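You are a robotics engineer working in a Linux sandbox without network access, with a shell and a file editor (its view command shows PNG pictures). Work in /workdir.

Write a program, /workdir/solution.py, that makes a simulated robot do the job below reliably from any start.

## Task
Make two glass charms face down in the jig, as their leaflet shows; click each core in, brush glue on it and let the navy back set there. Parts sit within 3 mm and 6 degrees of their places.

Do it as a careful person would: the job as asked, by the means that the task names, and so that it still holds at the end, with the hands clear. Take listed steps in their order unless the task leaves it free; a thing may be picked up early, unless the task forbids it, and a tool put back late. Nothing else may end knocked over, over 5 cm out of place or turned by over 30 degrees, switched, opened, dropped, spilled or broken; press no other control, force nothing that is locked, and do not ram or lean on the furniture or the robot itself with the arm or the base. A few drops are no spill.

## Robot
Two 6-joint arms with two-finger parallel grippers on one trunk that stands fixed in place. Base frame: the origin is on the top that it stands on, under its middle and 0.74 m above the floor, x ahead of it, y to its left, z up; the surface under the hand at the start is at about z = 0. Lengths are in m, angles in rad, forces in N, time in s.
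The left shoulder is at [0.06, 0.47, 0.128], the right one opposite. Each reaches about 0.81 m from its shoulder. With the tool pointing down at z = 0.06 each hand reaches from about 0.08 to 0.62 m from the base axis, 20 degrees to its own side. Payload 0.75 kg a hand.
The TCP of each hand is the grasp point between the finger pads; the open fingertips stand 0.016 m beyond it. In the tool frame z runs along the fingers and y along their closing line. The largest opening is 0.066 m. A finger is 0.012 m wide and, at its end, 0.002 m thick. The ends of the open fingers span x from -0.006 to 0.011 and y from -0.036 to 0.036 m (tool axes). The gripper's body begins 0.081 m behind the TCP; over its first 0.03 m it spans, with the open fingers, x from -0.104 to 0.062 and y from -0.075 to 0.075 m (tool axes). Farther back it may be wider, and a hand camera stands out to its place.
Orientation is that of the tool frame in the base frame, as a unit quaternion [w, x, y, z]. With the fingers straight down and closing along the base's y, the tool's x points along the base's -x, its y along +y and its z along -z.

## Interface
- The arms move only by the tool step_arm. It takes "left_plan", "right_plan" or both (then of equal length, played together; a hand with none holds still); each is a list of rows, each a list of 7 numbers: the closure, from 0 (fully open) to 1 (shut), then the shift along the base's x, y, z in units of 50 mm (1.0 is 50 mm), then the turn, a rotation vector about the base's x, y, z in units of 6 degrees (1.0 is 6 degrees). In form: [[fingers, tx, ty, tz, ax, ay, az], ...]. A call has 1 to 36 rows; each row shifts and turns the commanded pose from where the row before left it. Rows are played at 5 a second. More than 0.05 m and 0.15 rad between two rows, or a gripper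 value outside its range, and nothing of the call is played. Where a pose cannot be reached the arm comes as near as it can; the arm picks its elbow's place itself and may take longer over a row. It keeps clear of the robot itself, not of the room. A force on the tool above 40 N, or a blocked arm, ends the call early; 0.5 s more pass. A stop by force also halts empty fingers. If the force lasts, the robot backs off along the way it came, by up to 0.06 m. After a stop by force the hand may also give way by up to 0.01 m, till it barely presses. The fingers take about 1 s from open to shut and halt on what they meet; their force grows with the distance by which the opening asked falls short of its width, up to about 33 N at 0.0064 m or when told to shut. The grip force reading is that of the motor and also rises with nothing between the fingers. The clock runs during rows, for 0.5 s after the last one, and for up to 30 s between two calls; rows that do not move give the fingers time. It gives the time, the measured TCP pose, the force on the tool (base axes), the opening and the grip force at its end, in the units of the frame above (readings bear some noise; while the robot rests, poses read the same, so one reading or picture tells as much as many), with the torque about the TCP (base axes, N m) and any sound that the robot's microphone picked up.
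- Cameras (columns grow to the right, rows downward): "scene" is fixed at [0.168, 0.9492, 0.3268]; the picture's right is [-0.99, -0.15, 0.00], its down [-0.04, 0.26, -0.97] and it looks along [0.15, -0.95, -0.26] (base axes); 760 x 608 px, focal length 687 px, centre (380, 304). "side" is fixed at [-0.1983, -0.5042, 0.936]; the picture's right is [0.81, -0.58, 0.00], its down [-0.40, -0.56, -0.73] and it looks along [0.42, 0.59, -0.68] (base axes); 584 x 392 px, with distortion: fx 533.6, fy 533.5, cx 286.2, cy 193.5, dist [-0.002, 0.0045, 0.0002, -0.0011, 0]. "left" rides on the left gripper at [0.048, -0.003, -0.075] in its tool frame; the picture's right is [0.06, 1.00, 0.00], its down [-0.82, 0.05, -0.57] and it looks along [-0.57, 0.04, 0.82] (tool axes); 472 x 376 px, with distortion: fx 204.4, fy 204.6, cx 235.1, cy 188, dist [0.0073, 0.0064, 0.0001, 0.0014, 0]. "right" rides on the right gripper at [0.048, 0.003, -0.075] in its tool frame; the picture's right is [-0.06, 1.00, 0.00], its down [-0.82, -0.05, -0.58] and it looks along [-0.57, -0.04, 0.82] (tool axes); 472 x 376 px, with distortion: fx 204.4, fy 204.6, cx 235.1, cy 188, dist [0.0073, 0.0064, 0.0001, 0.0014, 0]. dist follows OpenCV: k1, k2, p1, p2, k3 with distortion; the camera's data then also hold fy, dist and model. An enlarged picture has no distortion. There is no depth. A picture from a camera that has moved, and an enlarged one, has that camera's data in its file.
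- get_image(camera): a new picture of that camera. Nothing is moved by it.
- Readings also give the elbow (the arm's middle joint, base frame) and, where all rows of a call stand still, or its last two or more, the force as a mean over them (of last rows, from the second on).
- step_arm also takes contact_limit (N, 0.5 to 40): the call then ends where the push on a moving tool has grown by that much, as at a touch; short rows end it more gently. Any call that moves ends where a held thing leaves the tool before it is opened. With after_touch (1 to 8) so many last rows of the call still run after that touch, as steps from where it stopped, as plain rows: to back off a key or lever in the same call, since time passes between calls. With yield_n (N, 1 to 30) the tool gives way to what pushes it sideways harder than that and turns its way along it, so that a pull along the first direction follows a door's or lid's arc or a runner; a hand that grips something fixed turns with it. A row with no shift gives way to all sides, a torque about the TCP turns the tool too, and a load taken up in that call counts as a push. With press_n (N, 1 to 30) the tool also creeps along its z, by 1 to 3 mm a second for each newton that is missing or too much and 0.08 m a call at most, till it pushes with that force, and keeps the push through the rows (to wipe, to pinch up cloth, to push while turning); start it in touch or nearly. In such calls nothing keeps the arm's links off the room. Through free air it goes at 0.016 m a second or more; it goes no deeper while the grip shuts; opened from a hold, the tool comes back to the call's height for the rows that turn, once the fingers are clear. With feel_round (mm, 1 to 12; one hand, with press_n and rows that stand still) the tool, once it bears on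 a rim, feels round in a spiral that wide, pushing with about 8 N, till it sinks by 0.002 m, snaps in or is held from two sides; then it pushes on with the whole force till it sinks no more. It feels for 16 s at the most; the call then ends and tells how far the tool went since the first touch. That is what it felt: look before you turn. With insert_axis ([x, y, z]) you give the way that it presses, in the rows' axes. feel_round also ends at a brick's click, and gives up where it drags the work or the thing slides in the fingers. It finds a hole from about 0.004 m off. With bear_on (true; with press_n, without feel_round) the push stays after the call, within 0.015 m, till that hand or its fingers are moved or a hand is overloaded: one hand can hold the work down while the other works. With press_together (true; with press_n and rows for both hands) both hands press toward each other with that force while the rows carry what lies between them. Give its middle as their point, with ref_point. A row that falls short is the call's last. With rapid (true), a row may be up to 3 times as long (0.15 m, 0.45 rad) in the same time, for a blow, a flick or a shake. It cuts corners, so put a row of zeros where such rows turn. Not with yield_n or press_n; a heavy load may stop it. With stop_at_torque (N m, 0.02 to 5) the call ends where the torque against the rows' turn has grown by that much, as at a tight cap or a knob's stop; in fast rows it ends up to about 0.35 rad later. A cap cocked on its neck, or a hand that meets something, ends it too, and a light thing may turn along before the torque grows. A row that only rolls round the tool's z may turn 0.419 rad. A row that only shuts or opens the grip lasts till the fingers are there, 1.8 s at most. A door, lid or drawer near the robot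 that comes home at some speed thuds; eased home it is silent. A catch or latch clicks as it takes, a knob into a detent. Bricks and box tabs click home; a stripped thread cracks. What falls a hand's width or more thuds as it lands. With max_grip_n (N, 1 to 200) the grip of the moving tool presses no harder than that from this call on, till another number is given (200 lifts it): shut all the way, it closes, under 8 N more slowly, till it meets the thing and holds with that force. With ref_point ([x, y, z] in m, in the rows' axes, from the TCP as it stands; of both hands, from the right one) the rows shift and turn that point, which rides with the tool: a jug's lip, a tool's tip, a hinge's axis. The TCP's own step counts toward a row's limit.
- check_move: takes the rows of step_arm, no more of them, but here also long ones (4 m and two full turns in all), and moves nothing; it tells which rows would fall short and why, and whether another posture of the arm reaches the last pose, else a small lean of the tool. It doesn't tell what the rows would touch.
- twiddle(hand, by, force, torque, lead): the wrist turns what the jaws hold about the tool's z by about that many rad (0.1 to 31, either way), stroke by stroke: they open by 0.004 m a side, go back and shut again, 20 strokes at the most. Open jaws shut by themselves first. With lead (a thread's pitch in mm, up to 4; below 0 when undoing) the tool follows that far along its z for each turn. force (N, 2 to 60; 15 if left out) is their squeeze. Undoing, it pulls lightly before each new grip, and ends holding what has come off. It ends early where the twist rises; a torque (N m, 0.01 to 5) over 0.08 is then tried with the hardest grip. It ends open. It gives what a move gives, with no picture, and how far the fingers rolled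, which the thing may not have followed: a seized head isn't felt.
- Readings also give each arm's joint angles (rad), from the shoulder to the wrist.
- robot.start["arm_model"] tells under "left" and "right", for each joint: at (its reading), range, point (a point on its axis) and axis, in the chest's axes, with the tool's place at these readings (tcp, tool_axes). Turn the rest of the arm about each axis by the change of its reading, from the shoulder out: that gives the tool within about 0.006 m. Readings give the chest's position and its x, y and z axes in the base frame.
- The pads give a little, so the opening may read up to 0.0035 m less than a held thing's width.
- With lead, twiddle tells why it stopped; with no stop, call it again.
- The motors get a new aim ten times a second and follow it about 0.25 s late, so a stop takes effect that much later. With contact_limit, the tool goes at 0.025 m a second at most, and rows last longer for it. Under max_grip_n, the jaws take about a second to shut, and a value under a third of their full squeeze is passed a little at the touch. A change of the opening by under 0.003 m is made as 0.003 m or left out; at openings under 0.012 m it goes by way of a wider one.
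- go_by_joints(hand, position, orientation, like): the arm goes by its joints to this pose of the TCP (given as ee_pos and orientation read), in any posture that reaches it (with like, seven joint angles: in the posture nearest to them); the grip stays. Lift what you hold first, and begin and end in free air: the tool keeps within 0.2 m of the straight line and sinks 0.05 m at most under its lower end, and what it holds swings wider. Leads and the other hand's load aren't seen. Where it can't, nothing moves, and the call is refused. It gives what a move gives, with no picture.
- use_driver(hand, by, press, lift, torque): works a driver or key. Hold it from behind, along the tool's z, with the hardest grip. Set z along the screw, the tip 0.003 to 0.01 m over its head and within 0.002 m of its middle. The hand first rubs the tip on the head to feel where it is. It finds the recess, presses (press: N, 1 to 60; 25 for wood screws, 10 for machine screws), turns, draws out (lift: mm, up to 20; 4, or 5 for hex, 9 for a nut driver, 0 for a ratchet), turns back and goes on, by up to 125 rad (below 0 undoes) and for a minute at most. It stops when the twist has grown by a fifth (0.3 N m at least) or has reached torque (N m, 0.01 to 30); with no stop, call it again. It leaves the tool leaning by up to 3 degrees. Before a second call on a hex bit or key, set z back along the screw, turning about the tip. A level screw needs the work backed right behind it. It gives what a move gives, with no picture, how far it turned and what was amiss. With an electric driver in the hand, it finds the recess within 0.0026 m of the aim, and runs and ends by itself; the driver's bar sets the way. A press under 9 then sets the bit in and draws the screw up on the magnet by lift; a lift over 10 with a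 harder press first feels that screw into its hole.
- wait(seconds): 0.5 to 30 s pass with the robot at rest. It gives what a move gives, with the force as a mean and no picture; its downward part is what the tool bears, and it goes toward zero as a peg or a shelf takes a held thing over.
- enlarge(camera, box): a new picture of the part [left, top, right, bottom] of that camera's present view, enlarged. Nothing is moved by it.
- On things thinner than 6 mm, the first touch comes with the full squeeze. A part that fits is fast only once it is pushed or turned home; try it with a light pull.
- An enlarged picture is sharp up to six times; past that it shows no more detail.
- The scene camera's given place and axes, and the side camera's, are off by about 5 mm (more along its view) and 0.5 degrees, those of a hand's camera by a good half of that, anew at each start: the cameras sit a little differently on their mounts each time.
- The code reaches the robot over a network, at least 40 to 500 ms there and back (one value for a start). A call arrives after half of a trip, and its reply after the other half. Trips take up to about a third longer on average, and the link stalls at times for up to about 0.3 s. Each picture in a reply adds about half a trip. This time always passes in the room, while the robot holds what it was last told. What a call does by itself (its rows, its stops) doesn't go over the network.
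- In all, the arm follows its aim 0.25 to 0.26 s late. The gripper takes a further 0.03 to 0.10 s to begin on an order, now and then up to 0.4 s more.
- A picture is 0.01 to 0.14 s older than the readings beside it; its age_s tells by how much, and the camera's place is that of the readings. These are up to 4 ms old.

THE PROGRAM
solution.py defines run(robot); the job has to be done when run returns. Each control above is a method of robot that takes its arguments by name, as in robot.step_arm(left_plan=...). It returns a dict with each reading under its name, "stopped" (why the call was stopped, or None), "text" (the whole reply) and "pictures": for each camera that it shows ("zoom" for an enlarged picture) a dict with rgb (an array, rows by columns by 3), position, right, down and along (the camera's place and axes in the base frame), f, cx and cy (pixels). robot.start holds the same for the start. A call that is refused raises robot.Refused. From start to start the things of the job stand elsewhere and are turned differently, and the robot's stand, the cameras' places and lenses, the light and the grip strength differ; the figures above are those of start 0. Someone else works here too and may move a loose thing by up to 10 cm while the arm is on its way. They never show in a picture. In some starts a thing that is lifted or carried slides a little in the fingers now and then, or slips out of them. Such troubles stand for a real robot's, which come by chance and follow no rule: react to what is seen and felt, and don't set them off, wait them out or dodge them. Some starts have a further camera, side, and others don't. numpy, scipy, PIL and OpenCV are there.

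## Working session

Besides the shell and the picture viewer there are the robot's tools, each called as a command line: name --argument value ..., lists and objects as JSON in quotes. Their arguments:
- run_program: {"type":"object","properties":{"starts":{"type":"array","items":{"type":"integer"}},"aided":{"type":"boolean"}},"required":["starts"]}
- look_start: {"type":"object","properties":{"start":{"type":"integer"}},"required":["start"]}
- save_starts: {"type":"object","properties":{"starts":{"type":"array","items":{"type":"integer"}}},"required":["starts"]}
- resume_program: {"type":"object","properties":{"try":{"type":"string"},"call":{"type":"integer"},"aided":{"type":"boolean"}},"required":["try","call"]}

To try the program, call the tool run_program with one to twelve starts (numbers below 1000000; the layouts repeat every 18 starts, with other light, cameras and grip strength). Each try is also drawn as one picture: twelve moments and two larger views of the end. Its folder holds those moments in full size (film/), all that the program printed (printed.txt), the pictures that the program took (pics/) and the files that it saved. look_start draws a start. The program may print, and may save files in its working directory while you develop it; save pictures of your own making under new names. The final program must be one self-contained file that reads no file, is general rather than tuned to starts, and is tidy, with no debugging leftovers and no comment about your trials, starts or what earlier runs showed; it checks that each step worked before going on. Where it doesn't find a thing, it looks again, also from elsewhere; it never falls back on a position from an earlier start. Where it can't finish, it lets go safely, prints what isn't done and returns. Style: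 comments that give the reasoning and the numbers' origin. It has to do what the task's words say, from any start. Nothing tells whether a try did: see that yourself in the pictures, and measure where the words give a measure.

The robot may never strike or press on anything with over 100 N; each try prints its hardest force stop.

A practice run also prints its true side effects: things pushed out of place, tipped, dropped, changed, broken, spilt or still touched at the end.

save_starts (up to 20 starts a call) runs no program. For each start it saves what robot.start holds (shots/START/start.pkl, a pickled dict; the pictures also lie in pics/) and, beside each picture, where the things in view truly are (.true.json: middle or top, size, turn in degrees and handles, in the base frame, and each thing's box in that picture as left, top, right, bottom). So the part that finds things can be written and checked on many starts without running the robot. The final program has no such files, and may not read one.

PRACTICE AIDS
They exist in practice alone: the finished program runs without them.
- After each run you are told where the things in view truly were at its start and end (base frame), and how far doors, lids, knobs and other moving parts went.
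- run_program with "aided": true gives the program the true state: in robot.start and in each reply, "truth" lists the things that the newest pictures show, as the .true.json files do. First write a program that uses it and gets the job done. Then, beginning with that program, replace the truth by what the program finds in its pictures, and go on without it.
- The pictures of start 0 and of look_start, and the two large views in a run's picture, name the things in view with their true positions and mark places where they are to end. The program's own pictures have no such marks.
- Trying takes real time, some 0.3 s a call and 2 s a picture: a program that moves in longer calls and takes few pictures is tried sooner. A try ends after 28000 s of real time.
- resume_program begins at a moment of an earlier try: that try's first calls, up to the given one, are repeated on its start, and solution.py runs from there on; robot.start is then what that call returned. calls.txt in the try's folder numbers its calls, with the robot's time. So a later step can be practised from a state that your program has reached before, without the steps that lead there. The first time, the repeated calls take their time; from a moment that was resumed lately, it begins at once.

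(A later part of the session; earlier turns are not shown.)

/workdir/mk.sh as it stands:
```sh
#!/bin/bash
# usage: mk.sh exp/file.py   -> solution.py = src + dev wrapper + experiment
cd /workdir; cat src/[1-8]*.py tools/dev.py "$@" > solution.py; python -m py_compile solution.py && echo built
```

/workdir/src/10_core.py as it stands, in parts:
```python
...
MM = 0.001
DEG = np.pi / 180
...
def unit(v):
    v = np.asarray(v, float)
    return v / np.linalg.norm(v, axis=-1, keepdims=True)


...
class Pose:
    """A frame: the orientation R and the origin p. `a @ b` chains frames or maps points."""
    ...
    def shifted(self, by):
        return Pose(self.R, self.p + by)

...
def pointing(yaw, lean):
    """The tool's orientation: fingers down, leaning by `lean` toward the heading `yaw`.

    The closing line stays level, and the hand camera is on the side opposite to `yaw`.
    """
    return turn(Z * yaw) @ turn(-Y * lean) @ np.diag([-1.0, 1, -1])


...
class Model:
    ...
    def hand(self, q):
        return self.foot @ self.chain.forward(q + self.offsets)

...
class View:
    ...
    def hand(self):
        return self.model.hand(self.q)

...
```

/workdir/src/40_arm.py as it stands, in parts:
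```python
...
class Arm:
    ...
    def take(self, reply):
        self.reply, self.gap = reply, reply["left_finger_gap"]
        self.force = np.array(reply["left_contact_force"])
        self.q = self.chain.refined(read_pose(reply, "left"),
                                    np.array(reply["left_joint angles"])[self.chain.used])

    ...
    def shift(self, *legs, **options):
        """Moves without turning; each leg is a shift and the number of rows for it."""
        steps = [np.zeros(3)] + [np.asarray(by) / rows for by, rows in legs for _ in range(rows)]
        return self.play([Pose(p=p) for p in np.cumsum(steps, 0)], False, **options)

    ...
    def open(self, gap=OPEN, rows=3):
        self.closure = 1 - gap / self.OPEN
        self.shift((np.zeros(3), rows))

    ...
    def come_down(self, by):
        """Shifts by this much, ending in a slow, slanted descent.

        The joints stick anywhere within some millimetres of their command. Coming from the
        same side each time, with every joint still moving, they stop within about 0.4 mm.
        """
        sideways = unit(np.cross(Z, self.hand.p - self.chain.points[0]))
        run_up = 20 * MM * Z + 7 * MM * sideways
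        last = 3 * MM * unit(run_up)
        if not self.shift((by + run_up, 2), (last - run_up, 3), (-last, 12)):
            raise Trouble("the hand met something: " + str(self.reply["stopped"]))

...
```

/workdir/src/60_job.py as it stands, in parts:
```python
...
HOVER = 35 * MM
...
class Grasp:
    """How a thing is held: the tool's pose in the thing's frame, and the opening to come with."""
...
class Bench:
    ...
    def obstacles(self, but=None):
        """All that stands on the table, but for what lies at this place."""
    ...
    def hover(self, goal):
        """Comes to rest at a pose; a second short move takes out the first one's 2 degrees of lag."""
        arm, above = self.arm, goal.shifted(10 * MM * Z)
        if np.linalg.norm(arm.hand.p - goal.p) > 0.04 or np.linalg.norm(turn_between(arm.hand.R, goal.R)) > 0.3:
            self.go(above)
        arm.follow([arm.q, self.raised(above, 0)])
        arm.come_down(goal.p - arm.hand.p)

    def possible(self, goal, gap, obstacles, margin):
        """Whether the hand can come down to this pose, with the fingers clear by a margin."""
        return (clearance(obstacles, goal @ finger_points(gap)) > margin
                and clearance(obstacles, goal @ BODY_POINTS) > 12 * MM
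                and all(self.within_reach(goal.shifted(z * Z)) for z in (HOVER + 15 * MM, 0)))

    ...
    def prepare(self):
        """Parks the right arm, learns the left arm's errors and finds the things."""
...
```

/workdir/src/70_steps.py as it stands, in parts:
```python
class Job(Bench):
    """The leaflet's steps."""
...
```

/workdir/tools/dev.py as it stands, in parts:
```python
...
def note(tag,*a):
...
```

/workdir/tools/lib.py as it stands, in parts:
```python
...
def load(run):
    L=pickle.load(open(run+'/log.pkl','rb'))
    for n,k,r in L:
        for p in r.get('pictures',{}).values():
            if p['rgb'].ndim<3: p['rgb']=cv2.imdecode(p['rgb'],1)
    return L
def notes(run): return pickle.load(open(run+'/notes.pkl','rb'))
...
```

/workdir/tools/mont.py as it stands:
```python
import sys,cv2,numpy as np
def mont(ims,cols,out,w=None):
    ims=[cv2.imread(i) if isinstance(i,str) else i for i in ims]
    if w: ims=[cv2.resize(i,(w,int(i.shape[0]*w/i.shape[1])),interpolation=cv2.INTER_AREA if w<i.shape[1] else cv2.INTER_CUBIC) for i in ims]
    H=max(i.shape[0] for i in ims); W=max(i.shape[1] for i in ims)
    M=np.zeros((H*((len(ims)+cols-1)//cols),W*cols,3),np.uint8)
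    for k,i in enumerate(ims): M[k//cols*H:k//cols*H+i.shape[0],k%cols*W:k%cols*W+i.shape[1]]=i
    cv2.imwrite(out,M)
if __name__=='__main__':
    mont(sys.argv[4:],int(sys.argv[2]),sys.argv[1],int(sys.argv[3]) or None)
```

```bash
cd /workdir && cat > tools/still.py <<'E'
from lib import *
for run in sys.argv[1:]:
    log=load('runs/'+run); last=log[0][2]; lk={}
    for i,(n,k,r) in enumerate(log[1:],1):
        if 'left_ee_pos' not in r: continue
        P=np.array(k.get('left_plan',[[0]*7]))
        if not np.abs(P[:,1:]).any() and 'press_n' not in k:
            print(i,'rows',len(P),'cl %.2f'%P[-1,0],'prev rows',len(lk.get('left_plan',[])),'gap %.0f>%.0f'%(last['left_finger_gap']*1e3,r['left_finger_gap']*1e3),'dt %.1f'%(r['time']-last['time']),(np.array(r['left_ee_pos'])-last['left_ee_pos'])*1e3,((np.array(r['left_joint angles'])-last['left_joint angles'])*1e3)[[0,1,3,4,5,6]],'q3 %.2f'%r['left_joint angles'][3])
        last=r; lk=k
E
python tools/still.py 020_start15
```

```text
1 rows 1 cl 0.00 prev rows 0 gap 66>66 dt 0.9 [0. 0. 0.] [0. 0. 0. 0. 0. 0.] q3 1.63
47 rows 1 cl 0.15 prev rows 17 gap 66>56 dt 1.8 [-1.1 -0.5 -0.8] [ 5.  0.  3. -2. -5.  7.] q3 2.26
49 rows 1 cl 1.00 prev rows 17 gap 56>42 dt 1.9 [-0.2 -0.3 -0.9] [ 2.  2.  2. -3. -3.  6.] q3 2.31
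59 rows 1 cl 0.24 prev rows 8 gap 42>50 dt 1.5 [ 0.1 -0.2 -0.4] [ 0.  0.  1.  0. -2.  0.] q3 2.04
61 rows 2 cl 0.00 prev rows 8 gap 50>66 dt 1.4 [ 0.6 -0.8  2.4] [ 0. -2. -9.  0.  9.  7.] q3 1.98
71 rows 1 cl 0.15 prev rows 17 gap 66>55 dt 2.5 [-0.3 -0.5 -0.5] [ 0.  0.  2.  2. -2.  0.] q3 1.51
74 rows 1 cl 1.00 prev rows 17 gap 55>42 dt 1.8 [-1.2  0.2 -0.9] [2. 2. 2. 0. 0. 8.] q3 1.57
87 rows 1 cl 0.24 prev rows 8 gap 42>50 dt 1.3 [-0.2  0.1 -0.4] [0. 0. 0. 0. 0. 0.] q3 1.81
89 rows 2 cl 0.00 prev rows 8 gap 50>66 dt 1.5 [0.6 0.2 2.2] [ 1. -4. -2. -7.  0.  4.] q3 1.76
95 rows 1 cl 0.21 prev rows 17 gap 66>54 dt 2.0 [-0.1 -0.4 -0.5] [2. 2. 0. 0. 0. 2.] q3 2.61
97 rows 1 cl 1.00 prev rows 17 gap 51>37 dt 2.0 [-0.3 -1.1 -0.5] [ 5.  0.  1.  2. -4.  4.] q3 2.68
106 rows 1 cl 0.30 prev rows 17 gap 37>46 dt 1.2 [ 0.2 -0.4 -0.6] [ 2.  0.  2.  0. -6.  0.] q3 2.04
108 rows 2 cl 0.00 prev rows 8 gap 46>66 dt 1.6 [-0.1 -0.5  1.6] [ 0. -3. -2.  0.  0.  0.] q3 1.97
114 rows 1 cl 0.21 prev rows 17 gap 66>51 dt 2.1 [-0.3  0.2 -1.5] [ 0.  0.  5.  0. -3.  0.] q3 0.81
117 rows 1 cl 1.00 prev rows 17 gap 51>37 dt 2.1 [-0.9  0.8 -4.9] [  0.   0.  16.   0. -14.   2.] q3 0.90
128 rows 1 cl 0.30 prev rows 17 gap 37>46 dt 1.2 [-0.7  0.2 -1.3] [ 3.  0.  5. -2. -7. 13.] q3 1.78
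130 rows 2 cl 0.00 prev rows 8 gap 46>66 dt 1.4 [ 0.6 -0.9  1.8] [ 0.  0. -5.  0.  4.  0.] q3 1.72
136 rows 1 cl 0.21 prev rows 17 gap 66>52 dt 2.2 [-0.7  0.1 -1.7] [ 0.  1.  7.  0. -9.  2.] q3 2.38
139 rows 1 cl 1.00 prev rows 17 gap 52>37 dt 2.1 [-0.1 -0.3 -0.9] [ 0.  2.  4.  4. -9.  2.] q3 2.43
149 rows 1 cl 0.30 prev rows 17 gap 37>46 dt 1.3 [-0.8 -0.5 -0.1] [ 2.  0.  0.  0. -4.  2.] q3 2.04
151 rows 2 cl 0.00 prev rows 8 gap 46>66 dt 1.4 [ 0.  -0.3  1.5] [ 2. -3.  0.  0.  1.  0.] q3 2.00
157 rows 1 cl 0.21 prev rows 17 gap 66>52 dt 2.2 [ 0.1 -0.2 -1.7] [ 0. -2.  7.  0. -9.  0.] q3 0.96
162 rows 1 cl 1.00 prev rows 17 gap 52>37 dt 2.1 [-0.8  0.3 -2.4] [ 0.  0.  9.  4. -7.  0.] q3 1.07
172 rows 1 cl 0.30 prev rows 17 gap 37>46 dt 1.2 [-0.1  0.2 -0.4] [ 2.  0.  2. -2.  0.  0.] q3 1.79
174 rows 2 cl 0.00 prev rows 8 gap 46>66 dt 1.5 [ 0.  -0.3  0.6] [ 0. -2. -2.  0.  3.  0.] q3 1.75
180 rows 1 cl 0.21 prev rows 17 gap 66>51 dt 2.3 [-1.2 -1.5 -1.7] [ 3.  5.  2.  3. -2.  2.] q3 2.39
183 rows 1 cl 1.00 prev rows 17 gap 51>37 dt 2.1 [-0.2 -1.4 -1. ] [ 6.  0.  4.  0. -9.  9.] q3 2.44
191 rows 1 cl 0.30 prev rows 17 gap 37>46 dt 1.2 [ 0.1 -0.2 -0.3] [ 0.  0.  0.  0. -4.  0.] q3 2.05
193 rows 2 cl 0.00 prev rows 8 gap 46>66 dt 1.4 [-0.4 -1.3  1.5] [ 0. -3. -2.  7.  2. -3.] q3 2.00
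199 rows 1 cl 0.21 prev rows 17 gap 66>52 dt 2.2 [ 0.   0.8 -2.5] [ 0.  0.  7. -2. -7.  2.] q3 1.09
204 rows 1 cl 1.00 prev rows 17 gap 52>37 dt 2.0 [ 0.4 -0.5 -0.3] [ 0.  2.  1. -2. -5.  3.] q3 1.15
214 rows 1 cl 0.30 prev rows 17 gap 37>46 dt 1.7 [-0.5 -0.2 -0.2] [ 0.  0.  0.  5.  0. -2.] q3 2.09
216 rows 2 cl 0.00 prev rows 8 gap 46>66 dt 1.5 [-0.7 -0.6  1.1] [  0.  -1.  -2.   5.   0. -10.] q3 2.05
218 rows 1 cl 1.00 prev rows 2 gap 66>0 dt 2.4 [-0.1 -0.3  1.3] [ 0. -2. -4.  4.  9. -5.] q3 2.05
228 rows 2 cl 0.00 prev rows 4 gap 0>66 dt 2.1 [ 0.2 -0.3  1.6] [ 0. -4. -2.  0.  0.  2.] q3 1.96
230 rows 1 cl 1.00 prev rows 2 gap 66>0 dt 2.4 [-0.2 -0.5  0.6] [ 0.  0. -2.  0.  2.  0.] q3 1.95
240 rows 2 cl 0.00 prev rows 4 gap 0>66 dt 2.1 [ 0.1 -1.   2.2] [ 0. -2. -5.  0.  7.  0.] q3 1.69
242 rows 1 cl 1.00 prev rows 2 gap 66>0 dt 2.4 [ 0.3 -0.3  1. ] [ 0.  0. -2.  1.  0.  2.] q3 1.69
```

```bash
cd /workdir && cat > exp/c1.py <<'E'
def experiment(robot):
    J=Job(robot); arm=J.arm; arm.open(); rng=np.random.default_rng(0); out=[]
    for p,yaw,lean in(((.3,.2,.1),-.8,0),((.3,.11,.1),0,0),((.25,-.07,.1),-1.1,.25)):
        J.hover(Pose(pointing(yaw,lean),p)); sideways = unit(np.cross(Z, arm.hand.p - arm.chain.points[0]))
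        for name,up,side,legs in(('slow',20,7,lambda b,r,l:((b+r,2),(l-r,3),(-l,12))),('fast',20,7,lambda b,r,l:((b+r,2),(-r,4))),('mid',20,7,lambda b,r,l:((b+r,2),(l-r,3),(-l,4)))):
            for k in range(5):
                r=(up*Z+side*sideways)*MM; by=rng.normal(size=3)*.7*MM; arm.shift(*legs(by,r,3*MM*unit(r))); tr=[(arm.reply['time'],arm.hand.p)]
                for w in (.5,.5,1.,2.):
                    arm.take(robot.wait(seconds=w)); tr.append((arm.reply['time'],arm.hand.p))
                arm.open((.05,.04)[k%2],1); tr.append((arm.reply['time'],arm.hand.p))
                out.append((p,name,by,tr))
    robot.notes.append(out)
E
./mk.sh exp/c1.py
```

```text
built
```

run_program --starts '[15]' --aided true

```text
start 15: the program ran to its end; ended at 549 s after 280 calls; force stops 0; side effects: none; picture: runs/028_start15/film.png
truly, at the start (base frame, m): brass bezel middle [0.417, 0.176, 0.004], turned 149.0 degrees; glass cabochon middle [0.22, 0.432, 0.018], turned -110.0 degrees; picture disc middle [0.27, 0.339, 0.019], turned -110.0 degrees; navy card back middle [0.338, 0.314, 0.019], turned -110.0 degrees; brass bezel middle [0.148, 0.194, 0.004], turned -136.0 degrees; glass cabochon middle [0.228, -0.063, 0.018], turned -100.0 degrees; picture disc middle [0.319, -0.008, 0.019], turned -100.0 degrees; navy card back middle [0.39, -0.02, 0.019], turned -100.0 degrees; inked core middle [0.295, 0.404, 0.02], turned -110.0 degrees; inked core middle [0.307, -0.077, 0.02], turned -100.0 degrees; album page middle [0.375, -0.463, 0.017], turned -90.0 degrees; album page middle [0.375, -0.551, 0.017], turned -90.0 degrees; album front cover middle [0.375, -0.375, 0.018], turned -90.0 degrees; album leaflet middle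 [0.559, -0.375, 0.133], turned -90.0 degrees; page board middle [0.375, -0.375, 0.008], turned -90.0 degrees; nut board middle [0.245, -0.525, 0.004], turned -90.0 degrees
truly, at the end (base frame, m): brass bezel middle [0.417, 0.176, 0.004], turned 149.0 degrees; glass cabochon middle [0.22, 0.432, 0.018], turned -110.0 degrees; picture disc middle [0.27, 0.339, 0.019], turned -110.0 degrees; navy card back middle [0.338, 0.314, 0.019], turned -110.0 degrees; brass bezel middle [0.148, 0.194, 0.004], turned -136.0 degrees; glass cabochon middle [0.228, -0.063, 0.018], turned -100.0 degrees; picture disc middle [0.319, -0.008, 0.019], turned -100.0 degrees; navy card back middle [0.39, -0.02, 0.019], turned -100.0 degrees; inked core middle [0.295, 0.404, 0.02], turned -110.0 degrees; inked core middle [0.307, -0.077, 0.02], turned -100.0 degrees; right layer board middle [0.308, -0.041, 0.022], turned -100.0 degrees; brush glue middle [0.371, -0.088, 0.068], turned -100.0 degrees; spine strap middle [0.235, -0.199, 0.021], turned -90.0 degrees; trim board middle [0.235, -0.225, 0.008], turned -90.0 degrees; flower medallion middle [0.235, -0.249, 0.02], turned -90.0 degrees; album page middle [0.375, -0.463, 0.017], turned -90.0 degrees
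```

```bash
cd /workdir && cat > tools/t14.py <<'E'
from lib import *
import itertools
out=notes('runs/'+sys.argv[1])[0]
for key,G in itertools.groupby(out,lambda o:o[:2]):
    G=list(G); T=np.array([[t for t,p in g[3]] for g in G]); P=np.array([[p for t,p in g[3]] for g in G])*1e3; by=np.cumsum([g[2] for g in G],0)*1e3
    print(key,'dt',(T-T[:,:1]).mean(0)); print('   creep z',np.diff(P[:,:,2],axis=1).mean(0),'|xy|',np.linalg.norm(np.diff(P[:,:,:2],axis=1),axis=2).mean(0),'sd first',(P[:,0]-by)[1:].std(0),'sd last',(P[:,-1]-by)[1:].std(0),'mean',(P[:,-1]-by)[1:].mean(0))
E
python tools/t14.py 028_start15
```

```text
((0.3, 0.2, 0.1), 'slow') dt [0.   1.36 2.72 4.56 7.4  8.68]
   creep z [-0.3  -0.12 -0.26 -0.38 -0.32] |xy| [0.22 0.24 0.24 0.36 0.1 ] sd first [0.17 0.35 0.93] sd last [0.29 0.34 0.82] mean [299.05 201.95  95.5 ]
((0.3, 0.2, 0.1), 'fast') dt [0.   1.34 2.68 4.54 7.44 8.64]
   creep z [-0.4  -0.26 -0.34 -0.36 -0.12] |xy| [0.37 0.3  0.26 0.36 0.1 ] sd first [0.41 0.24 0.79] sd last [0.28 0.2  0.63] mean [297.75 201.4   95.47]
((0.3, 0.2, 0.1), 'mid') dt [0.   1.32 2.66 4.54 7.36 8.6 ]
   creep z [-0.3  -0.24 -0.26 -0.4  -0.12] |xy| [0.22 0.18 0.26 0.3  0.13] sd first [0.26 0.3  0.53] sd last [0.31 0.33 0.24] mean [298.24 200.64  94.35]
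((0.3, 0.11, 0.1), 'slow') dt [0.   1.36 2.7  4.6  7.4  8.66]
   creep z [-0.16 -0.14 -0.12 -0.16 -0.26] |xy| [0.14 0.14 0.21 0.15 0.47] sd first [0.36 0.23 1.29] sd last [0.43 0.48 1.08] mean [301.02 108.61  97.7 ]
((0.3, 0.11, 0.1), 'fast') dt [0.   1.36 2.68 4.56 7.42 8.62]
   creep z [-0.42 -0.28 -0.3  -0.3  -0.32] |xy| [0.29 0.2  0.2  0.2  0.52] sd first [0.21 0.14 0.69] sd last [0.42 0.52 0.32] mean [301.19 109.71  99.65]
((0.3, 0.11, 0.1), 'mid') dt [0.   1.4  2.72 4.56 7.42 8.64]
   creep z [-0.28 -0.2  -0.2  -0.26 -0.06] |xy| [0.26 0.22 0.29 0.24 0.28] sd first [0.35 0.33 0.54] sd last [0.34 0.27 0.4 ] mean [299.79 109.52 101.69]
((0.25, -0.07, 0.1), 'slow') dt [0.   1.36 2.7  4.6  7.4  8.64]
   creep z [-0.26 -0.3  -0.24 -0.3  -0.76] |xy| [0.23 0.3  0.19 0.23 0.3 ] sd first [0.39 0.38 2.52] sd last [0.45 0.5  1.32] mean [251.   -72.06  95.09]
((0.25, -0.07, 0.1), 'fast') dt [0.   1.36 2.74 4.6  7.46 8.66]
   creep z [-0.42 -0.24 -0.36 -0.38 -0.06] |xy| [0.18 0.22 0.27 0.27 0.13] sd first [0.3  0.21 0.68] sd last [0.27 0.17 0.56] mean [249.59 -71.66  94.54]
((0.25, -0.07, 0.1), 'mid') dt [0.   1.34 2.7  4.54 7.38 8.62]
   creep z [-0.4  -0.26 -0.26 -0.26 -0.02] |xy| [0.26 0.14 0.25 0.26 0.11] sd first [0.13 0.19 1.35] sd last [0.14 0.31 1.14] mean [248.34 -71.8   96.17]
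```

```bash
cd /workdir && cat > exp/c1.py <<'E'
def experiment(robot):
    J=Job(robot); arm=J.arm; arm.open(); rng=np.random.default_rng(0); out=[]; O=np.zeros(3)
    for p,yaw,lean in(((.3,.2,.1),-.8,0),((.33,.11,.1),0,0),((.25,-.07,.1),-1.1,.25),((.22,.42,.1),-.3,0)):
        J.hover(Pose(pointing(yaw,lean),p)); sideways = unit(np.cross(Z, arm.hand.p - arm.chain.points[0]))
        for name,up,side,legs in(('slow',20,7,lambda b,r,l:((b+r,2),(l-r,3),(-l,12))),('f4',20,7,lambda b,r,l:((b+r,2),(-r,4))),('f4w',20,7,lambda b,r,l:((b+r,2),(O,1),(-r,4),(O,2))),
              ('f2w',20,7,lambda b,r,l:((b+r,2),(O,1),(-r,2),(O,2))),('f8w',20,7,lambda b,r,l:((b+r,2),(O,1),(-r,8),(O,2))),('big',30,12,lambda b,r,l:((b+r,2),(O,1),(-r,6),(O,2)))):
            for k in range(9):
                r=(up*Z+side*sideways)*MM; by=np.round(rng.normal(size=3)*7)*.1*MM; arm.shift(*legs(by,r,3*MM*unit(r))); tr=[(arm.reply['time'],arm.hand.p)]
                arm.open((.05,.04)[k%2],1); tr.append((arm.reply['time'],arm.hand.p))
                out.append((p,name,by,tr))
    robot.notes.append(out)
E
./mk.sh exp/c1.py
```

```text
built
```

run_program --starts '[10,3]' --aided true

```text
start 10: the program ran to its end; ended at 957 s after 445 calls; force stops 0; side effects: none; picture: runs/029_start10/film.png
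truly, at the start (base frame, m): brass bezel middle [0.408, 0.092, 0.004], turned -137.0 degrees; glass cabochon middle [0.212, 0.45, 0.018], turned -88.0 degrees; picture disc middle [0.294, 0.383, 0.019], turned -88.0 degrees; navy card back middle [0.366, 0.385, 0.019], turned -88.0 degrees; brass bezel middle [0.144, 0.102, 0.004], turned 92.0 degrees; glass cabochon middle [0.25, -0.08, 0.018], turned -90.0 degrees; picture disc middle [0.33, -0.01, 0.019], turned -90.0 degrees; navy card back middle [0.402, -0.01, 0.019], turned -90.0 degrees; inked core middle [0.292, 0.453, 0.02], turned -88.0 degrees; inked core middle [0.33, -0.08, 0.02], turned -90.0 degrees; album page middle [0.375, -0.463, 0.017], turned -90.0 degrees; album page middle [0.375, -0.551, 0.017], turned -90.0 degrees; album front cover middle [0.375, -0.375, 0.018], turned -90.0 degrees; album leaflet middle [0.559, -0.375, 0.133], turned -90.0 degrees; page board middle [0.375, -0.375, 0.008], turned -90.0 degrees; nut board middle [0.245, -0.525, 0.004], turned -90.0 degrees
truly, at the end (base frame, m): brass bezel middle [0.408, 0.092, 0.004], turned -137.0 degrees; glass cabochon middle [0.212, 0.45, 0.018], turned -88.0 degrees; picture disc middle [0.294, 0.383, 0.019], turned -88.0 degrees; navy card back middle [0.366, 0.385, 0.019], turned -88.0 degrees; brass bezel middle [0.144, 0.102, 0.004], turned 92.0 degrees; glass cabochon middle [0.25, -0.08, 0.018], turned -90.0 degrees; picture disc middle [0.33, -0.01, 0.019], turned -90.0 degrees; navy card back middle [0.402, -0.01, 0.019], turned -90.0 degrees; inked core middle [0.292, 0.453, 0.02], turned -88.0 degrees; inked core middle [0.33, -0.08, 0.02], turned -90.0 degrees; left layer board middle [0.288, 0.418, 0.009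], turned -88.0 degrees; sample charm middle [0.366, 0.455, 0.014], turned -88.0 degrees; album page middle [0.375, -0.463, 0.017], turned -90.0 degrees; album page middle [0.375, -0.551, 0.017], turned -90.0 degrees; album front cover middle [0.375, -0.375, 0.018], turned -90.0 degrees; album leaflet middle [0.559, -0.375, 0.133], turned -90.0 degrees

start 3: the program ran to its end; ended at 919 s after 445 calls; force stops 0; side effects: none; picture: runs/029_start3/film.png
truly, at the start (base frame, m): brass bezel middle [0.108, 0.164, 0.004], turned -178.0 degrees; glass cabochon middle [0.207, 0.392, 0.018], turned -69.0 degrees; picture disc middle [0.307, 0.355, 0.019], turned -69.0 degrees; navy card back middle [0.374, 0.381, 0.019], turned -69.0 degrees; brass bezel middle [0.411, 0.147, 0.004], turned -1.0 degrees; glass cabochon middle [0.235, -0.088, 0.018], turned -74.0 degrees; picture disc middle [0.293, 0.002, 0.019], turned -74.0 degrees; navy card back middle [0.362, 0.021, 0.019], turned -74.0 degrees; inked core middle [0.281, 0.421, 0.02], turned -69.0 degrees; inked core middle [0.312, -0.066, 0.02], turned -74.0 degrees; album page middle [0.375, -0.463, 0.017], turned -90.0 degrees; album page middle [0.375, -0.551, 0.017], turned -90.0 degrees; album front cover middle [0.375, -0.375, 0.018], turned -90.0 degrees; album leaflet middle [0.559, -0.375, 0.133], turned -90.0 degrees; page board middle [0.375, -0.375, 0.008], turned -90.0 degrees; nut board middle [0.245, -0.525, 0.004], turned -90.0 degrees
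truly, at the end (base frame, m): brass bezel middle [0.108, 0.164, 0.004], turned -178.0 degrees; glass cabochon middle [0.207, 0.392, 0.018], turned -69.0 degrees; picture disc middle [0.307, 0.355, 0.019], turned -69.0 degrees; navy card back middle [0.374, 0.381, 0.019], turned -69.0 degrees; brass bezel middle [0.411, 0.147, 0.004], turned -1.0 degrees; glass cabochon middle [0.235, -0.088, 0.018], turned -74.0 degrees; picture disc middle [0.293, 0.002, 0.019], turned -74.0 degrees; navy card back middle [0.362, 0.021, 0.019], turned -74.0 degrees; inked core middle [0.281, 0.421, 0.02], turned -69.0 degrees; inked core middle [0.312, -0.066, 0.02], turned -74.0 degrees; left layer board middle [0.289, 0.386, 0.009], turned -69.0 degrees; sample charm middle [0.35, 0.447, 0.014], turned -69.0 degrees; album page middle [0.375, -0.463, 0.017], turned -90.0 degrees; album page middle [0.375, -0.551, 0.017], turned -90.0 degrees; album front cover middle [0.375, -0.375, 0.018], turned -90.0 degrees; album leaflet middle [0.559, -0.375, 0.133], turned -90.0 degrees
```

```bash
cd /workdir && cat > tools/t14.py <<'E'
from lib import *
import itertools
for run in sys.argv[1:]:
  out=notes('runs/'+run)[0]
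  for key,G in itertools.groupby(out,lambda o:o[:2]):
    G=list(G); P=np.array([[p for t,p in g[3]] for g in G])*1e3; by=np.cumsum([g[2] for g in G],0)*1e3; d=np.diff(P,axis=1)[1:,0]
    print(key[0][:2],'%5s'%key[1],'creep',d.mean(0).round(1),d.std(0).round(1),'sd',(P[:,0]-by)[1:].std(0),(P[:,-1]-by)[1:].std(0))
E
python tools/t14.py 029_start10 029_start3
```

```text
(0.3, 0.2)  slow creep [-0.1  0.  -0.3] [0.1 0.1 0.1] sd [0.22 0.22 0.73] [0.27 0.3  0.66]
(0.3, 0.2)    f4 creep [-0.4 -0.2 -0.6] [0.2 0.4 0.4] sd [0.64 0.57 0.77] [0.61 0.56 1.01]
(0.3, 0.2)   f4w creep [-0.3  0.1 -0.6] [0.3 0.2 0.4] sd [0.43 0.53 0.49] [0.51 0.45 0.82]
(0.3, 0.2)   f2w creep [-0.2 -0.  -0.6] [0.3 0.2 0.5] sd [0.57 0.49 0.65] [0.69 0.56 0.92]
(0.3, 0.2)   f8w creep [-0.4  0.  -0.4] [0.3 0.3 0.2] sd [0.54 0.52 0.94] [0.62 0.64 0.94]
(0.3, 0.2)   big creep [-0.1 -0.  -0.7] [0.1 0.3 0.6] sd [0.5  0.38 0.46] [0.52 0.49 0.67]
(0.33, 0.11)  slow creep [-0.2 -0.  -1.2] [0.3 0.3 1. ] sd [0.32 0.25 0.97] [0.29 0.23 1.27]
(0.33, 0.11)    f4 creep [-0.6 -0.2 -0.9] [0.3 0.2 0.7] sd [0.41 0.32 1.56] [0.39 0.35 1.48]
(0.33, 0.11)   f4w creep [-0.3 -0.1 -0.7] [0.2 0.2 0.7] sd [0.48 0.53 1.2 ] [0.38 0.45 1.02]
(0.33, 0.11)   f2w creep [-0.5 -0.2 -0.6] [0.4 0.2 0.7] sd [0.55 0.58 1.36] [0.83 0.55 1.46]
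(0.33, 0.11)   f8w creep [-0.6 -0.2 -0.9] [0.2 0.4 0.9] sd [0.41 0.57 2.04] [0.44 0.54 1.82]
(0.33, 0.11)   big creep [-0.4 -0.2 -0.5] [0.1 0.2 0.3] sd [0.71 0.76 2.11] [0.72 0.67 2.23]
(0.25, -0.07)  slow creep [-0.1 -0.  -1.2] [0.2 0.3 0.9] sd [0.19 0.31 1.19] [0.2  0.28 1.25]
(0.25, -0.07)    f4 creep [-0.4 -0.1 -0.5] [0.3 0.3 0.4] sd [0.45 0.42 2.39] [0.37 0.54 2.29]
(0.25, -0.07)   f4w creep [-0.3  0.1 -0.8] [0.3 0.2 0.8] sd [0.31 0.29 1.94] [0.32 0.47 2.27]
(0.25, -0.07)   f2w creep [-0.   0.2 -0.7] [0.3 0.2 0.7] sd [0.62 0.62 4.31] [0.59 0.63 4.39]
(0.25, -0.07)   f8w creep [-0.3  0.2 -0.8] [0.3 0.3 1.2] sd [0.27 0.37 1.17] [0.33 0.43 1.84]
(0.25, -0.07)   big creep [-0.2  0.1 -0.8] [0.3 0.2 0.9] sd [0.39 0.52 2.85] [0.35 0.59 2.89]
(0.22, 0.42)  slow creep [-0.   0.  -0.4] [0.2 0.1 0.2] sd [0.24 0.18 0.22] [0.3  0.2  0.33]
(0.22, 0.42)    f4 creep [ 0.  -0.2 -0.7] [0.2 0.2 0.2] sd [0.44 0.42 0.34] [0.37 0.44 0.32]
(0.22, 0.42)   f4w creep [-0.1 -0.3 -0.3] [0.1 0.4 0.3] sd [0.46 0.33 0.26] [0.43 0.29 0.35]
(0.22, 0.42)   f2w creep [ 0.  -0.1 -0.3] [0.2 0.2 0.3] sd [0.62 0.41 0.4 ] [0.69 0.44 0.49]
(0.22, 0.42)   f8w creep [-0.1 -0.3 -0.4] [0.2 0.2 0.3] sd [0.48 0.33 0.34] [0.5  0.35 0.55]
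(0.22, 0.42)   big creep [-0.2 -0.1 -0.3] [0.2 0.3 0.3] sd [0.43 0.52 0.53] [0.33 0.45 0.64]
(0.3, 0.2)  slow creep [-0.3 -0.1 -0.6] [0.3 0.4 0.3] sd [0.48 0.26 0.66] [0.38 0.42 0.56]
(0.3, 0.2)    f4 creep [-0.5 -0.3 -0.7] [0.3 0.3 0.3] sd [0.52 0.76 1.37] [0.58 0.78 1.22]
(0.3, 0.2)   f4w creep [-0.4 -0.1 -0.4] [0.3 0.4 0.3] sd [0.55 0.45 0.86] [0.55 0.45 0.86]
(0.3, 0.2)   f2w creep [-0.6  0.1 -0.9] [0.4 0.4 0.5] sd [0.8  0.97 1.7 ] [0.71 1.09 1.45]
(0.3, 0.2)   f8w creep [-0.2 -0.1 -0.5] [0.2 0.2 0.4] sd [0.45 0.47 0.77] [0.4  0.52 0.52]
(0.3, 0.2)   big creep [-0.6 -0.1 -1. ] [0.3 0.3 0.7] sd [0.69 0.63 1.27] [0.55 0.75 1.15]
(0.33, 0.11)  slow creep [-0.3 -0.1 -0.4] [0.4 0.2 0.3] sd [0.25 0.51 1.31] [0.54 0.63 1.26]
(0.33, 0.11)    f4 creep [-0.3 -0.  -1.1] [0.4 0.2 0.8] sd [0.65 0.54 2.25] [0.8  0.48 1.77]
(0.33, 0.11)   f4w creep [-0.4  0.2 -1. ] [0.4 0.1 0.8] sd [0.5  0.53 1.63] [0.53 0.5  1.12]
(0.33, 0.11)   f2w creep [-0.4  0.  -0.7] [0.2 0.2 0.6] sd [0.67 1.01 1.44] [0.66 1.03 1.75]
(0.33, 0.11)   f8w creep [-0.3 -0.2 -0.8] [0.3 0.3 0.6] sd [0.37 0.44 1.07] [0.43 0.35 0.71]
(0.33, 0.11)   big creep [-0.4 -0.  -1.1] [0.3 0.2 0.8] sd [0.67 0.53 1.3 ] [0.57 0.49 1.17]
(0.25, -0.07)  slow creep [-0.2  0.  -0.8] [0.2 0.2 0.9] sd [0.41 0.25 0.68] [0.4  0.15 1.12]
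(0.25, -0.07)    f4 creep [-0.3  0.  -1.1] [0.3 0.2 0.9] sd [0.55 0.94 4.02] [0.62 1.06 4.28]
(0.25, -0.07)   f4w creep [-0.1  0.2 -0.9] [0.1 0.4 0.8] sd [0.7  0.6  2.66] [0.72 0.62 2.9 ]
(0.25, -0.07)   f2w creep [-0.2  0.1 -0.8] [0.3 0.2 1.1] sd [0.87 1.27 4.81] [1.01 1.28 4.35]
(0.25, -0.07)   f8w creep [-0.2 -0.  -0.6] [0.1 0.2 0.5] sd [0.43 0.46 1.28] [0.47 0.6  0.9 ]
(0.25, -0.07)   big creep [-0.2  0.3 -1.1] [0.1 0.3 1.2] sd [0.28 0.68 2.78] [0.25 0.7  3.  ]
(0.22, 0.42)  slow creep [-0.2 -0.1 -0.4] [0.1 0.2 0.2] sd [0.43 0.35 0.4 ] [0.39 0.35 0.39]
(0.22, 0.42)    f4 creep [-0.4 -0.2 -1. ] [0.3 0.3 0.5] sd [0.44 0.62 0.52] [0.36 0.53 0.62]
(0.22, 0.42)   f4w creep [-0.3 -0.  -0.4] [0.1 0.2 0.2] sd [0.5  0.46 0.65] [0.49 0.5  0.77]
(0.22, 0.42)   f2w creep [-0.3 -0.1 -0.5] [0.1 0.3 0.2] sd [0.82 0.73 0.69] [0.78 0.66 0.74]
(0.22, 0.42)   f8w creep [-0.3 -0.1 -0.6] [0.1 0.2 0.3] sd [0.33 0.21 0.42] [0.44 0.35 0.45]
(0.22, 0.42)   big creep [-0.2  0.1 -0.6] [0.1 0.3 0.4] sd [0.27 0.53 0.38] [0.21 0.44 0.31]
```

```bash
cd /workdir && sed -i 's/(last - run_up, 3), (-last, 12)):/(last - run_up, 3), (-last, 12), (np.zeros(3), 3)):/' src/40_arm.py && cat > exp/p4.py <<'E'
def experiment(robot):
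    J=Job(robot); J.prepare(); arm=J.arm; P=lambda p:(p.R.tolist(),p.p.tolist())
    robot.notes.append(('state',dict(cal=robot.notes[0][1].tolist(),jig=P(J.jig),leaflet=P(J.leaflet),boards={s:P(b) for s,b in J.boards.items()},call=len(robot.log)-1)))
    for guess in J.bezels:
        away = guess.p - arm.chain.points[0]
        for y0 in (30,-30):
            looks = [Grasp(np.arctan2(away[1], away[0]) + yaw * DEG, lean * DEG, 20 * MM, 0, arm.OPEN) for lean in range(0, 41, 5) for yaw in (y0,y0/2,0,2*y0)]
            look = next(g for g in looks if J.possible((guess @ g.tool).shifted(20 * MM * Z), g.gap, J.obstacles(), 5 * MM))
            J.hover((guess @ look.tool).shifted(HOVER * Z)); arm.look(guess.p, 0.12); note('pic',guess.p)
E
./mk.sh exp/p4.py
```

```text
built
```

run_program --starts '[2,5,6,7,8,16]' --aided true

```text
start 2: the program ran to its end; ended at 94 s after 54 calls; force stops 0; side effects: none; picture: runs/030_start2/film.png
truly, at the start (base frame, m): brass bezel middle [0.177, 0.315, 0.006], turned 99.0 degrees; glass cabochon middle [0.215, 0.418, 0.018], turned -83.0 degrees; picture disc middle [0.304, 0.359, 0.019], turned -83.0 degrees; navy card back middle [0.375, 0.368, 0.019], turned -83.0 degrees; brass bezel middle [0.2, 0.001, 0.004], turned 162.0 degrees; glass cabochon middle [0.304, -0.028, 0.018], turned -93.0 degrees; picture disc middle [0.387, 0.038, 0.019], turned -93.0 degrees; navy card back middle [0.459, 0.035, 0.019], turned -93.0 degrees; inked core middle [0.295, 0.428, 0.02], turned -83.0 degrees; inked core middle [0.384, -0.032, 0.02], turned -93.0 degrees; album page middle [0.425, -0.501, 0.017], turned -90.0 degrees; album page middle [0.425, -0.413, 0.017], turned -90.0 degrees; nut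 board middle [0.295, -0.475, 0.004], turned -90.0 degrees; album front cover middle [0.425, -0.325, 0.018], turned -90.0 degrees; page board middle [0.425, -0.325, 0.008], turned -90.0 degrees; sample charm middle [0.368, 0.438, 0.014], turned -83.0 degrees
truly, at the end (base frame, m): brass bezel middle [0.177, 0.315, 0.006], turned 99.0 degrees; glass cabochon middle [0.215, 0.418, 0.018], turned -83.0 degrees; picture disc middle [0.304, 0.359, 0.019], turned -83.0 degrees; navy card back middle [0.375, 0.368, 0.019], turned -83.0 degrees; brass bezel middle [0.2, 0.001, 0.004], turned 162.0 degrees; glass cabochon middle [0.304, -0.028, 0.018], turned -93.0 degrees; picture disc middle [0.387, 0.038, 0.019], turned -93.0 degrees; navy card back middle [0.459, 0.035, 0.019], turned -93.0 degrees; inked core middle [0.295, 0.428, 0.02], turned -83.0 degrees; inked core middle [0.384, -0.032, 0.02], turned -93.0 degrees; spine strap middle [0.285, -0.149, 0.021], turned -90.0 degrees; album page middle [0.425, -0.501, 0.017], turned -90.0 degrees; album page middle [0.425, -0.413, 0.017], turned -90.0 degrees; right layer board middle [0.38, 0.003, 0.022], turned -93.0 degrees; trim board middle [0.285, -0.175, 0.008], turned -90.0 degrees; flower medallion middle [0.285, -0.199, 0.02], turned -90.0 degrees
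cal [  2.4   -1.07  -5.35   2.49   1.93  -5.04   1.28   0.76  18.89  16.82 -63.    -1.75   0.65 -18.32 -12.24  -6.05  -0.31  -0.    -2.01  -0.46   0.27  -0.77]
bezel [180.5 315.    0. ] 0.61530966
bezel [195.5   9.    0. ] 0.5729482

start 5: the program ran to its end; ended at 97 s after 54 calls; force stops 0; side effects: none; picture: runs/030_start5/film.png
truly, at the start (base frame, m): brass bezel middle [0.169, 0.304, 0.008], turned 74.0 degrees; glass cabochon middle [0.226, 0.405, 0.018], turned -103.0 degrees; picture disc middle [0.288, 0.319, 0.019], turned -103.0 degrees; navy card back middle [0.358, 0.302, 0.019], turned -103.0 degrees; brass bezel middle [0.387, 0.141, 0.004], turned -44.0 degrees; glass cabochon middle [0.229, -0.065, 0.018], turned -96.0 degrees; picture disc middle [0.316, -0.003, 0.019], turned -96.0 degrees; navy card back middle [0.387, -0.011, 0.019], turned -96.0 degrees; inked core middle [0.304, 0.387, 0.02], turned -103.0 degrees; inked core middle [0.309, -0.073, 0.02], turned -96.0 degrees; album page middle [0.375, -0.463, 0.017], turned -90.0 degrees; album page middle [0.375, -0.551, 0.017], turned -90.0 degrees; album front cover middle [0.375, -0.375, 0.018], turned -90.0 degrees; album leaflet middle [0.559, -0.375, 0.133], turned -90.0 degrees; page board middle [0.375, -0.375, 0.008], turned -90.0 degrees; nut board middle [0.245, -0.525, 0.004], turned -90.0 degrees
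truly, at the end (base frame, m): brass bezel middle [0.169, 0.304, 0.008], turned 74.0 degrees; glass cabochon middle [0.226, 0.405, 0.018], turned -103.0 degrees; picture disc middle [0.288, 0.319, 0.019], turned -103.0 degrees; navy card back middle [0.358, 0.302, 0.019], turned -103.0 degrees; brass bezel middle [0.387, 0.141, 0.004], turned -44.0 degrees; glass cabochon middle [0.229, -0.065, 0.018], turned -96.0 degrees; picture disc middle [0.316, -0.003, 0.019], turned -96.0 degrees; navy card back middle [0.387, -0.011, 0.019], turned -96.0 degrees; inked core middle [0.304, 0.387, 0.02], turned -103.0 degrees; inked core middle [0.309, -0.073, 0.02], turned -96.0 degrees; left layer board middle [0.291, 0.354, 0.009], turned -103.0 degrees; album page middle [0.375, -0.463, 0.017], turned -90.0 degrees; album page middle [0.375, -0.551, 0.017], turned -90.0 degrees; album front cover middle [0.375, -0.375, 0.018], turned -90.0 degrees; sample charm middle [0.376, 0.37, 0.014], turned -103.0 degrees; album leaflet middle [0.559, -0.375, 0.133], turned -90.0 degrees
cal [  1.73  -0.62   1.04  -0.88  -5.37  -1.58  -0.93  -2.86  36.57 -32.48   0.08   4.14  -0.16   9.28 -28.49 -11.16  -0.36   0.17   1.13  -0.45   0.06   1.21]
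bezel [384.5 129.    0. ] 0.73788434
bezel [183.5 297.    0. ] 0.30288035

start 6: the program ran to its end; ended at 81 s after 46 calls; force stops 0; side effects: none; picture: runs/030_start6/film.png
truly, at the start (base frame, m): brass bezel middle [0.405, 0.185, 0.004], turned -65.0 degrees; glass cabochon middle [0.187, 0.374, 0.018], turned -88.0 degrees; picture disc middle [0.269, 0.307, 0.019], turned -88.0 degrees; navy card back middle [0.341, 0.309, 0.019], turned -88.0 degrees; brass bezel middle [0.379, -0.065, 0.008], turned -175.0 degrees; glass cabochon middle [0.18, -0.086, 0.018], turned -80.0 degrees; picture disc middle [0.247, -0.004, 0.019], turned -80.0 degrees; navy card back middle [0.318, 0.009, 0.019], turned -80.0 degrees; inked core middle [0.267, 0.377, 0.02], turned -88.0 degrees; inked core middle [0.259, -0.073, 0.02], turned -80.0 degrees; album page middle [0.375, -0.463, 0.017], turned -90.0 degrees; album page middle [0.375, -0.551, 0.017], turned -90.0 degrees; album front cover middle [0.375, -0.375, 0.018], turned -90.0 degrees; album leaflet middle [0.559, -0.375, 0.133], turned -90.0 degrees; page board middle [0.375, -0.375, 0.008], turned -90.0 degrees; nut board middle [0.245, -0.525, 0.004], turned -90.0 degrees
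truly, at the end (base frame, m): brass bezel middle [0.405, 0.185, 0.004], turned -65.0 degrees; glass cabochon middle [0.187, 0.374, 0.018], turned -88.0 degrees; picture disc middle [0.269, 0.307, 0.019], turned -88.0 degrees; navy card back middle [0.341, 0.309, 0.019], turned -88.0 degrees; brass bezel middle [0.379, -0.065, 0.008], turned -175.0 degrees; glass cabochon middle [0.18, -0.086, 0.018], turned -80.0 degrees; picture disc middle [0.247, -0.004, 0.019], turned -80.0 degrees; navy card back middle [0.318, 0.009, 0.019], turned -80.0 degrees; inked core middle [0.267, 0.377, 0.02], turned -88.0 degrees; inked core middle [0.259, -0.073, 0.02], turned -80.0 degrees; charm leaflet middle [0.569, 0.172, 0.133], turned -89.0 degrees; album page middle [0.375, -0.463, 0.017], turned -90.0 degrees; album page middle [0.375, -0.551, 0.017], turned -90.0 degrees; album front cover middle [0.375, -0.375, 0.018], turned -90.0 degrees; album leaflet middle [0.559, -0.375, 0.133], turned -90.0 degrees; page board middle [0.375, -0.375, 0.008], turned -90.0 degrees
cal [  -2.95   -0.07   -0.48   -0.21   -0.08   -4.98   10.1    -0.96   39.23  -40.51  -68.91   -2.47   -8.86    1.15  -25.08 -116.81   -0.1    -0.13   -1.51   -0.14    0.2    -0.16]
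bezel [401.  175.5   0. ] 0.7693045
bezel [380.  -61.5   0. ] 0.67408293
Traceback (most recent call last):
  File "solution.py", line 1297, in run
    try: experiment(rec)
         ~~~~~~~~~~^^^^^
  File "solution.py", line 1319, in experiment
    look = next(g for g in looks if J.possible((guess @ g.tool).shifted(20 * MM * Z), g.gap, J.obstacles(), 5 * MM))
StopIteration

start 7: the program ran to its end; ended at 110 s after 55 calls; force stops 0; side effects: none; picture: runs/030_start7/film.png
truly, at the start (base frame, m): brass bezel middle [0.403, 0.253, 0.004], turned -39.0 degrees; glass cabochon middle [0.202, 0.436, 0.018], turned -87.0 degrees; picture disc middle [0.285, 0.37, 0.019], turned -87.0 degrees; navy card back middle [0.357, 0.373, 0.019], turned -87.0 degrees; brass bezel middle [0.284, -0.033, 0.012], turned 48.0 degrees; glass cabochon middle [0.194, -0.042, 0.018], turned -109.0 degrees; picture disc middle [0.292, -0.002, 0.019], turned -109.0 degrees; navy card back middle [0.361, -0.026, 0.019], turned -109.0 degrees; inked core middle [0.282, 0.44, 0.02], turned -87.0 degrees; inked core middle [0.27, -0.068, 0.02], turned -109.0 degrees; brush glue middle [0.331, -0.089, 0.068], turned -109.0 degrees; right layer board middle [0.276, -0.034, 0.022], turned -109.0 degrees; sample charm middle [0.355, 0.443, 0.014], turned -87.0 degrees; left layer board middle [0.278, 0.405, 0.009], turned -87.0 degrees; spine strap middle [0.235, -0.199, 0.021], turned -90.0 degrees; album page middle [0.375, -0.199, 0.017], turned -90.0 degrees
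truly, at the end (base frame, m): brass bezel middle [0.403, 0.253, 0.004], turned -39.0 degrees; glass cabochon middle [0.202, 0.436, 0.018], turned -87.0 degrees; picture disc middle [0.285, 0.37, 0.019], turned -87.0 degrees; navy card back middle [0.357, 0.373, 0.019], turned -87.0 degrees; brass bezel middle [0.284, -0.033, 0.012], turned 48.0 degrees; glass cabochon middle [0.194, -0.042, 0.018], turned -109.0 degrees; picture disc middle [0.292, -0.002, 0.019], turned -109.0 degrees; navy card back middle [0.361, -0.026, 0.019], turned -109.0 degrees; inked core middle [0.282, 0.44, 0.02], turned -87.0 degrees; inked core middle [0.27, -0.068, 0.02], turned -109.0 degrees; brush glue middle [0.331, -0.089, 0.068], turned -109.0 degrees; right layer board middle [0.276, -0.034, 0.022], turned -109.0 degrees; spine strap middle [0.235, -0.199, 0.021], turned -90.0 degrees; album page middle [0.375, -0.199, 0.017], turned -90.0 degrees; trim board middle [0.235, -0.225, 0.008], turned -90.0 degrees; flower medallion middle [0.235, -0.249, 0.02], turned -90.0 degrees
cal [  1.05   0.18  -1.37   4.41   0.27  -3.93   8.39  -0.3   19.22  14.7  -45.99   0.04  -7.89 -16.11 -10.01  -6.87  -0.02  -0.07   0.42   0.04  -0.01   0.7 ]
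bezel [392. 243.   0.] 0.7942696
bezel [287. -45.   0.] 0.39379036

start 8: the program ran to its end; ended at 92 s after 54 calls; force stops 0; side effects: none; picture: runs/030_start8/film.png
truly, at the start (base frame, m): brass bezel middle [0.463, 0.216, 0.004], turned -27.0 degrees; glass cabochon middle [0.276, 0.457, 0.018], turned -111.0 degrees; picture disc middle [0.326, 0.363, 0.019], turned -111.0 degrees; navy card back middle [0.393, 0.337, 0.019], turned -111.0 degrees; brass bezel middle [0.267, 0.132, 0.004], turned -153.0 degrees; glass cabochon middle [0.228, -0.057, 0.018], turned -95.0 degrees; picture disc middle [0.314, 0.006, 0.019], turned -95.0 degrees; navy card back middle [0.386, 0.0, 0.019], turned -95.0 degrees; inked core middle [0.351, 0.428, 0.02], turned -111.0 degrees; inked core middle [0.308, -0.064, 0.02], turned -95.0 degrees; album page middle [0.425, -0.463, 0.017], turned -90.0 degrees; album page middle [0.425, -0.551, 0.017], turned -90.0 degrees; album front cover middle [0.425, -0.375, 0.018], turned -90.0 degrees; page board middle [0.425, -0.375, 0.008], turned -90.0 degrees; nut board middle [0.295, -0.525, 0.004], turned -90.0 degrees; album back cover middle [0.285, -0.375, 0.012], turned -90.0 degrees
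truly, at the end (base frame, m): brass bezel middle [0.463, 0.216, 0.004], turned -27.0 degrees; glass cabochon middle [0.276, 0.457, 0.018], turned -111.0 degrees; picture disc middle [0.326, 0.363, 0.019], turned -111.0 degrees; navy card back middle [0.393, 0.337, 0.019], turned -111.0 degrees; brass bezel middle [0.267, 0.132, 0.004], turned -153.0 degrees; glass cabochon middle [0.228, -0.057, 0.018], turned -95.0 degrees; picture disc middle [0.314, 0.006, 0.019], turned -95.0 degrees; navy card back middle [0.386, 0.0, 0.019], turned -95.0 degrees; inked core middle [0.351, 0.428, 0.02], turned -111.0 degrees; inked core middle [0.308, -0.064, 0.02], turned -95.0 degrees; charm leaflet middle [0.63, 0.104, 0.133], turned -91.0 degrees; album page middle [0.425, -0.463, 0.017], turned -90.0 degrees; album page middle [0.425, -0.551, 0.017], turned -90.0 degrees; album front cover middle [0.425, -0.375, 0.018], turned -90.0 degrees; page board middle [0.425, -0.375, 0.008], turned -90.0 degrees; sample charm middle [0.42, 0.402, 0.014], turned -111.0 degrees
cal [ 2.16  0.89 -1.22 -3.    6.8   3.46  2.1   5.23  8.57 -2.21 -5.38 -0.5  -1.55 -7.41 -5.24 -6.2  -0.82  0.17 -6.34 -1.7   0.85 -3.11]
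bezel [260. 138.   0.] 0.7312146
bezel [456.5 207.    0. ] 0.69036555

start 16: the program ran to its end; ended at 110 s after 54 calls; force stops 0; side effects: none; picture: runs/030_start16/film.png
truly, at the start (base frame, m): brass bezel middle [0.233, 0.377, 0.012], turned 33.0 degrees; glass cabochon middle [0.208, 0.458, 0.018], turned -102.0 degrees; picture disc middle [0.272, 0.373, 0.019], turned -102.0 degrees; navy card back middle [0.343, 0.359, 0.019], turned -102.0 degrees; brass bezel middle [0.392, 0.03, 0.009], turned -95.0 degrees; glass cabochon middle [0.25, -0.094, 0.018], turned -87.0 degrees; picture disc middle [0.327, -0.021, 0.019], turned -87.0 degrees; navy card back middle [0.399, -0.017, 0.019], turned -87.0 degrees; inked core middle [0.287, 0.442, 0.02], turned -102.0 degrees; inked core middle [0.33, -0.091, 0.02], turned -87.0 degrees; album page middle [0.375, -0.463, 0.017], turned -90.0 degrees; album page middle [0.375, -0.551, 0.017], turned -90.0 degrees; album front cover middle [0.375, -0.375, 0.018], turned -90.0 degrees; album leaflet middle [0.559, -0.375, 0.133], turned -90.0 degrees; page board middle [0.375, -0.375, 0.008], turned -90.0 degrees; nut board middle [0.245, -0.525, 0.004], turned -90.0 degrees
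truly, at the end (base frame, m): brass bezel middle [0.233, 0.377, 0.012], turned 33.0 degrees; glass cabochon middle [0.208, 0.458, 0.018], turned -102.0 degrees; picture disc middle [0.272, 0.373, 0.019], turned -102.0 degrees; navy card back middle [0.343, 0.359, 0.019], turned -102.0 degrees; brass bezel middle [0.392, 0.03, 0.009], turned -95.0 degrees; glass cabochon middle [0.25, -0.094, 0.018], turned -87.0 degrees; picture disc middle [0.327, -0.021, 0.019], turned -87.0 degrees; navy card back middle [0.399, -0.017, 0.019], turned -87.0 degrees; inked core middle [0.287, 0.442, 0.02], turned -102.0 degrees; inked core middle [0.33, -0.091, 0.02], turned -87.0 degrees; left layer board middle [0.275, 0.409, 0.009], turned -102.0 degrees; sample charm middle [0.359, 0.427, 0.014], turned -102.0 degrees; album page middle [0.375, -0.463, 0.017], turned -90.0 degrees; album page middle [0.375, -0.551, 0.017], turned -90.0 degrees; album front cover middle [0.375, -0.375, 0.018], turned -90.0 degrees; album leaflet middle [0.559, -0.375, 0.133], turned -90.0 degrees
cal [  0.39  -0.42  -2.34  -1.19  -3.08  -2.35   1.81  -6.4    8.02   8.11 -30.91   0.41   3.64  -7.81  -4.98  -3.04  -0.24   0.17  -1.75  -0.63   0.17  -1.17]
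bezel [383.   28.5   0. ] 0.6396935
bezel [237.5 369.    0. ] 0.35849318
```

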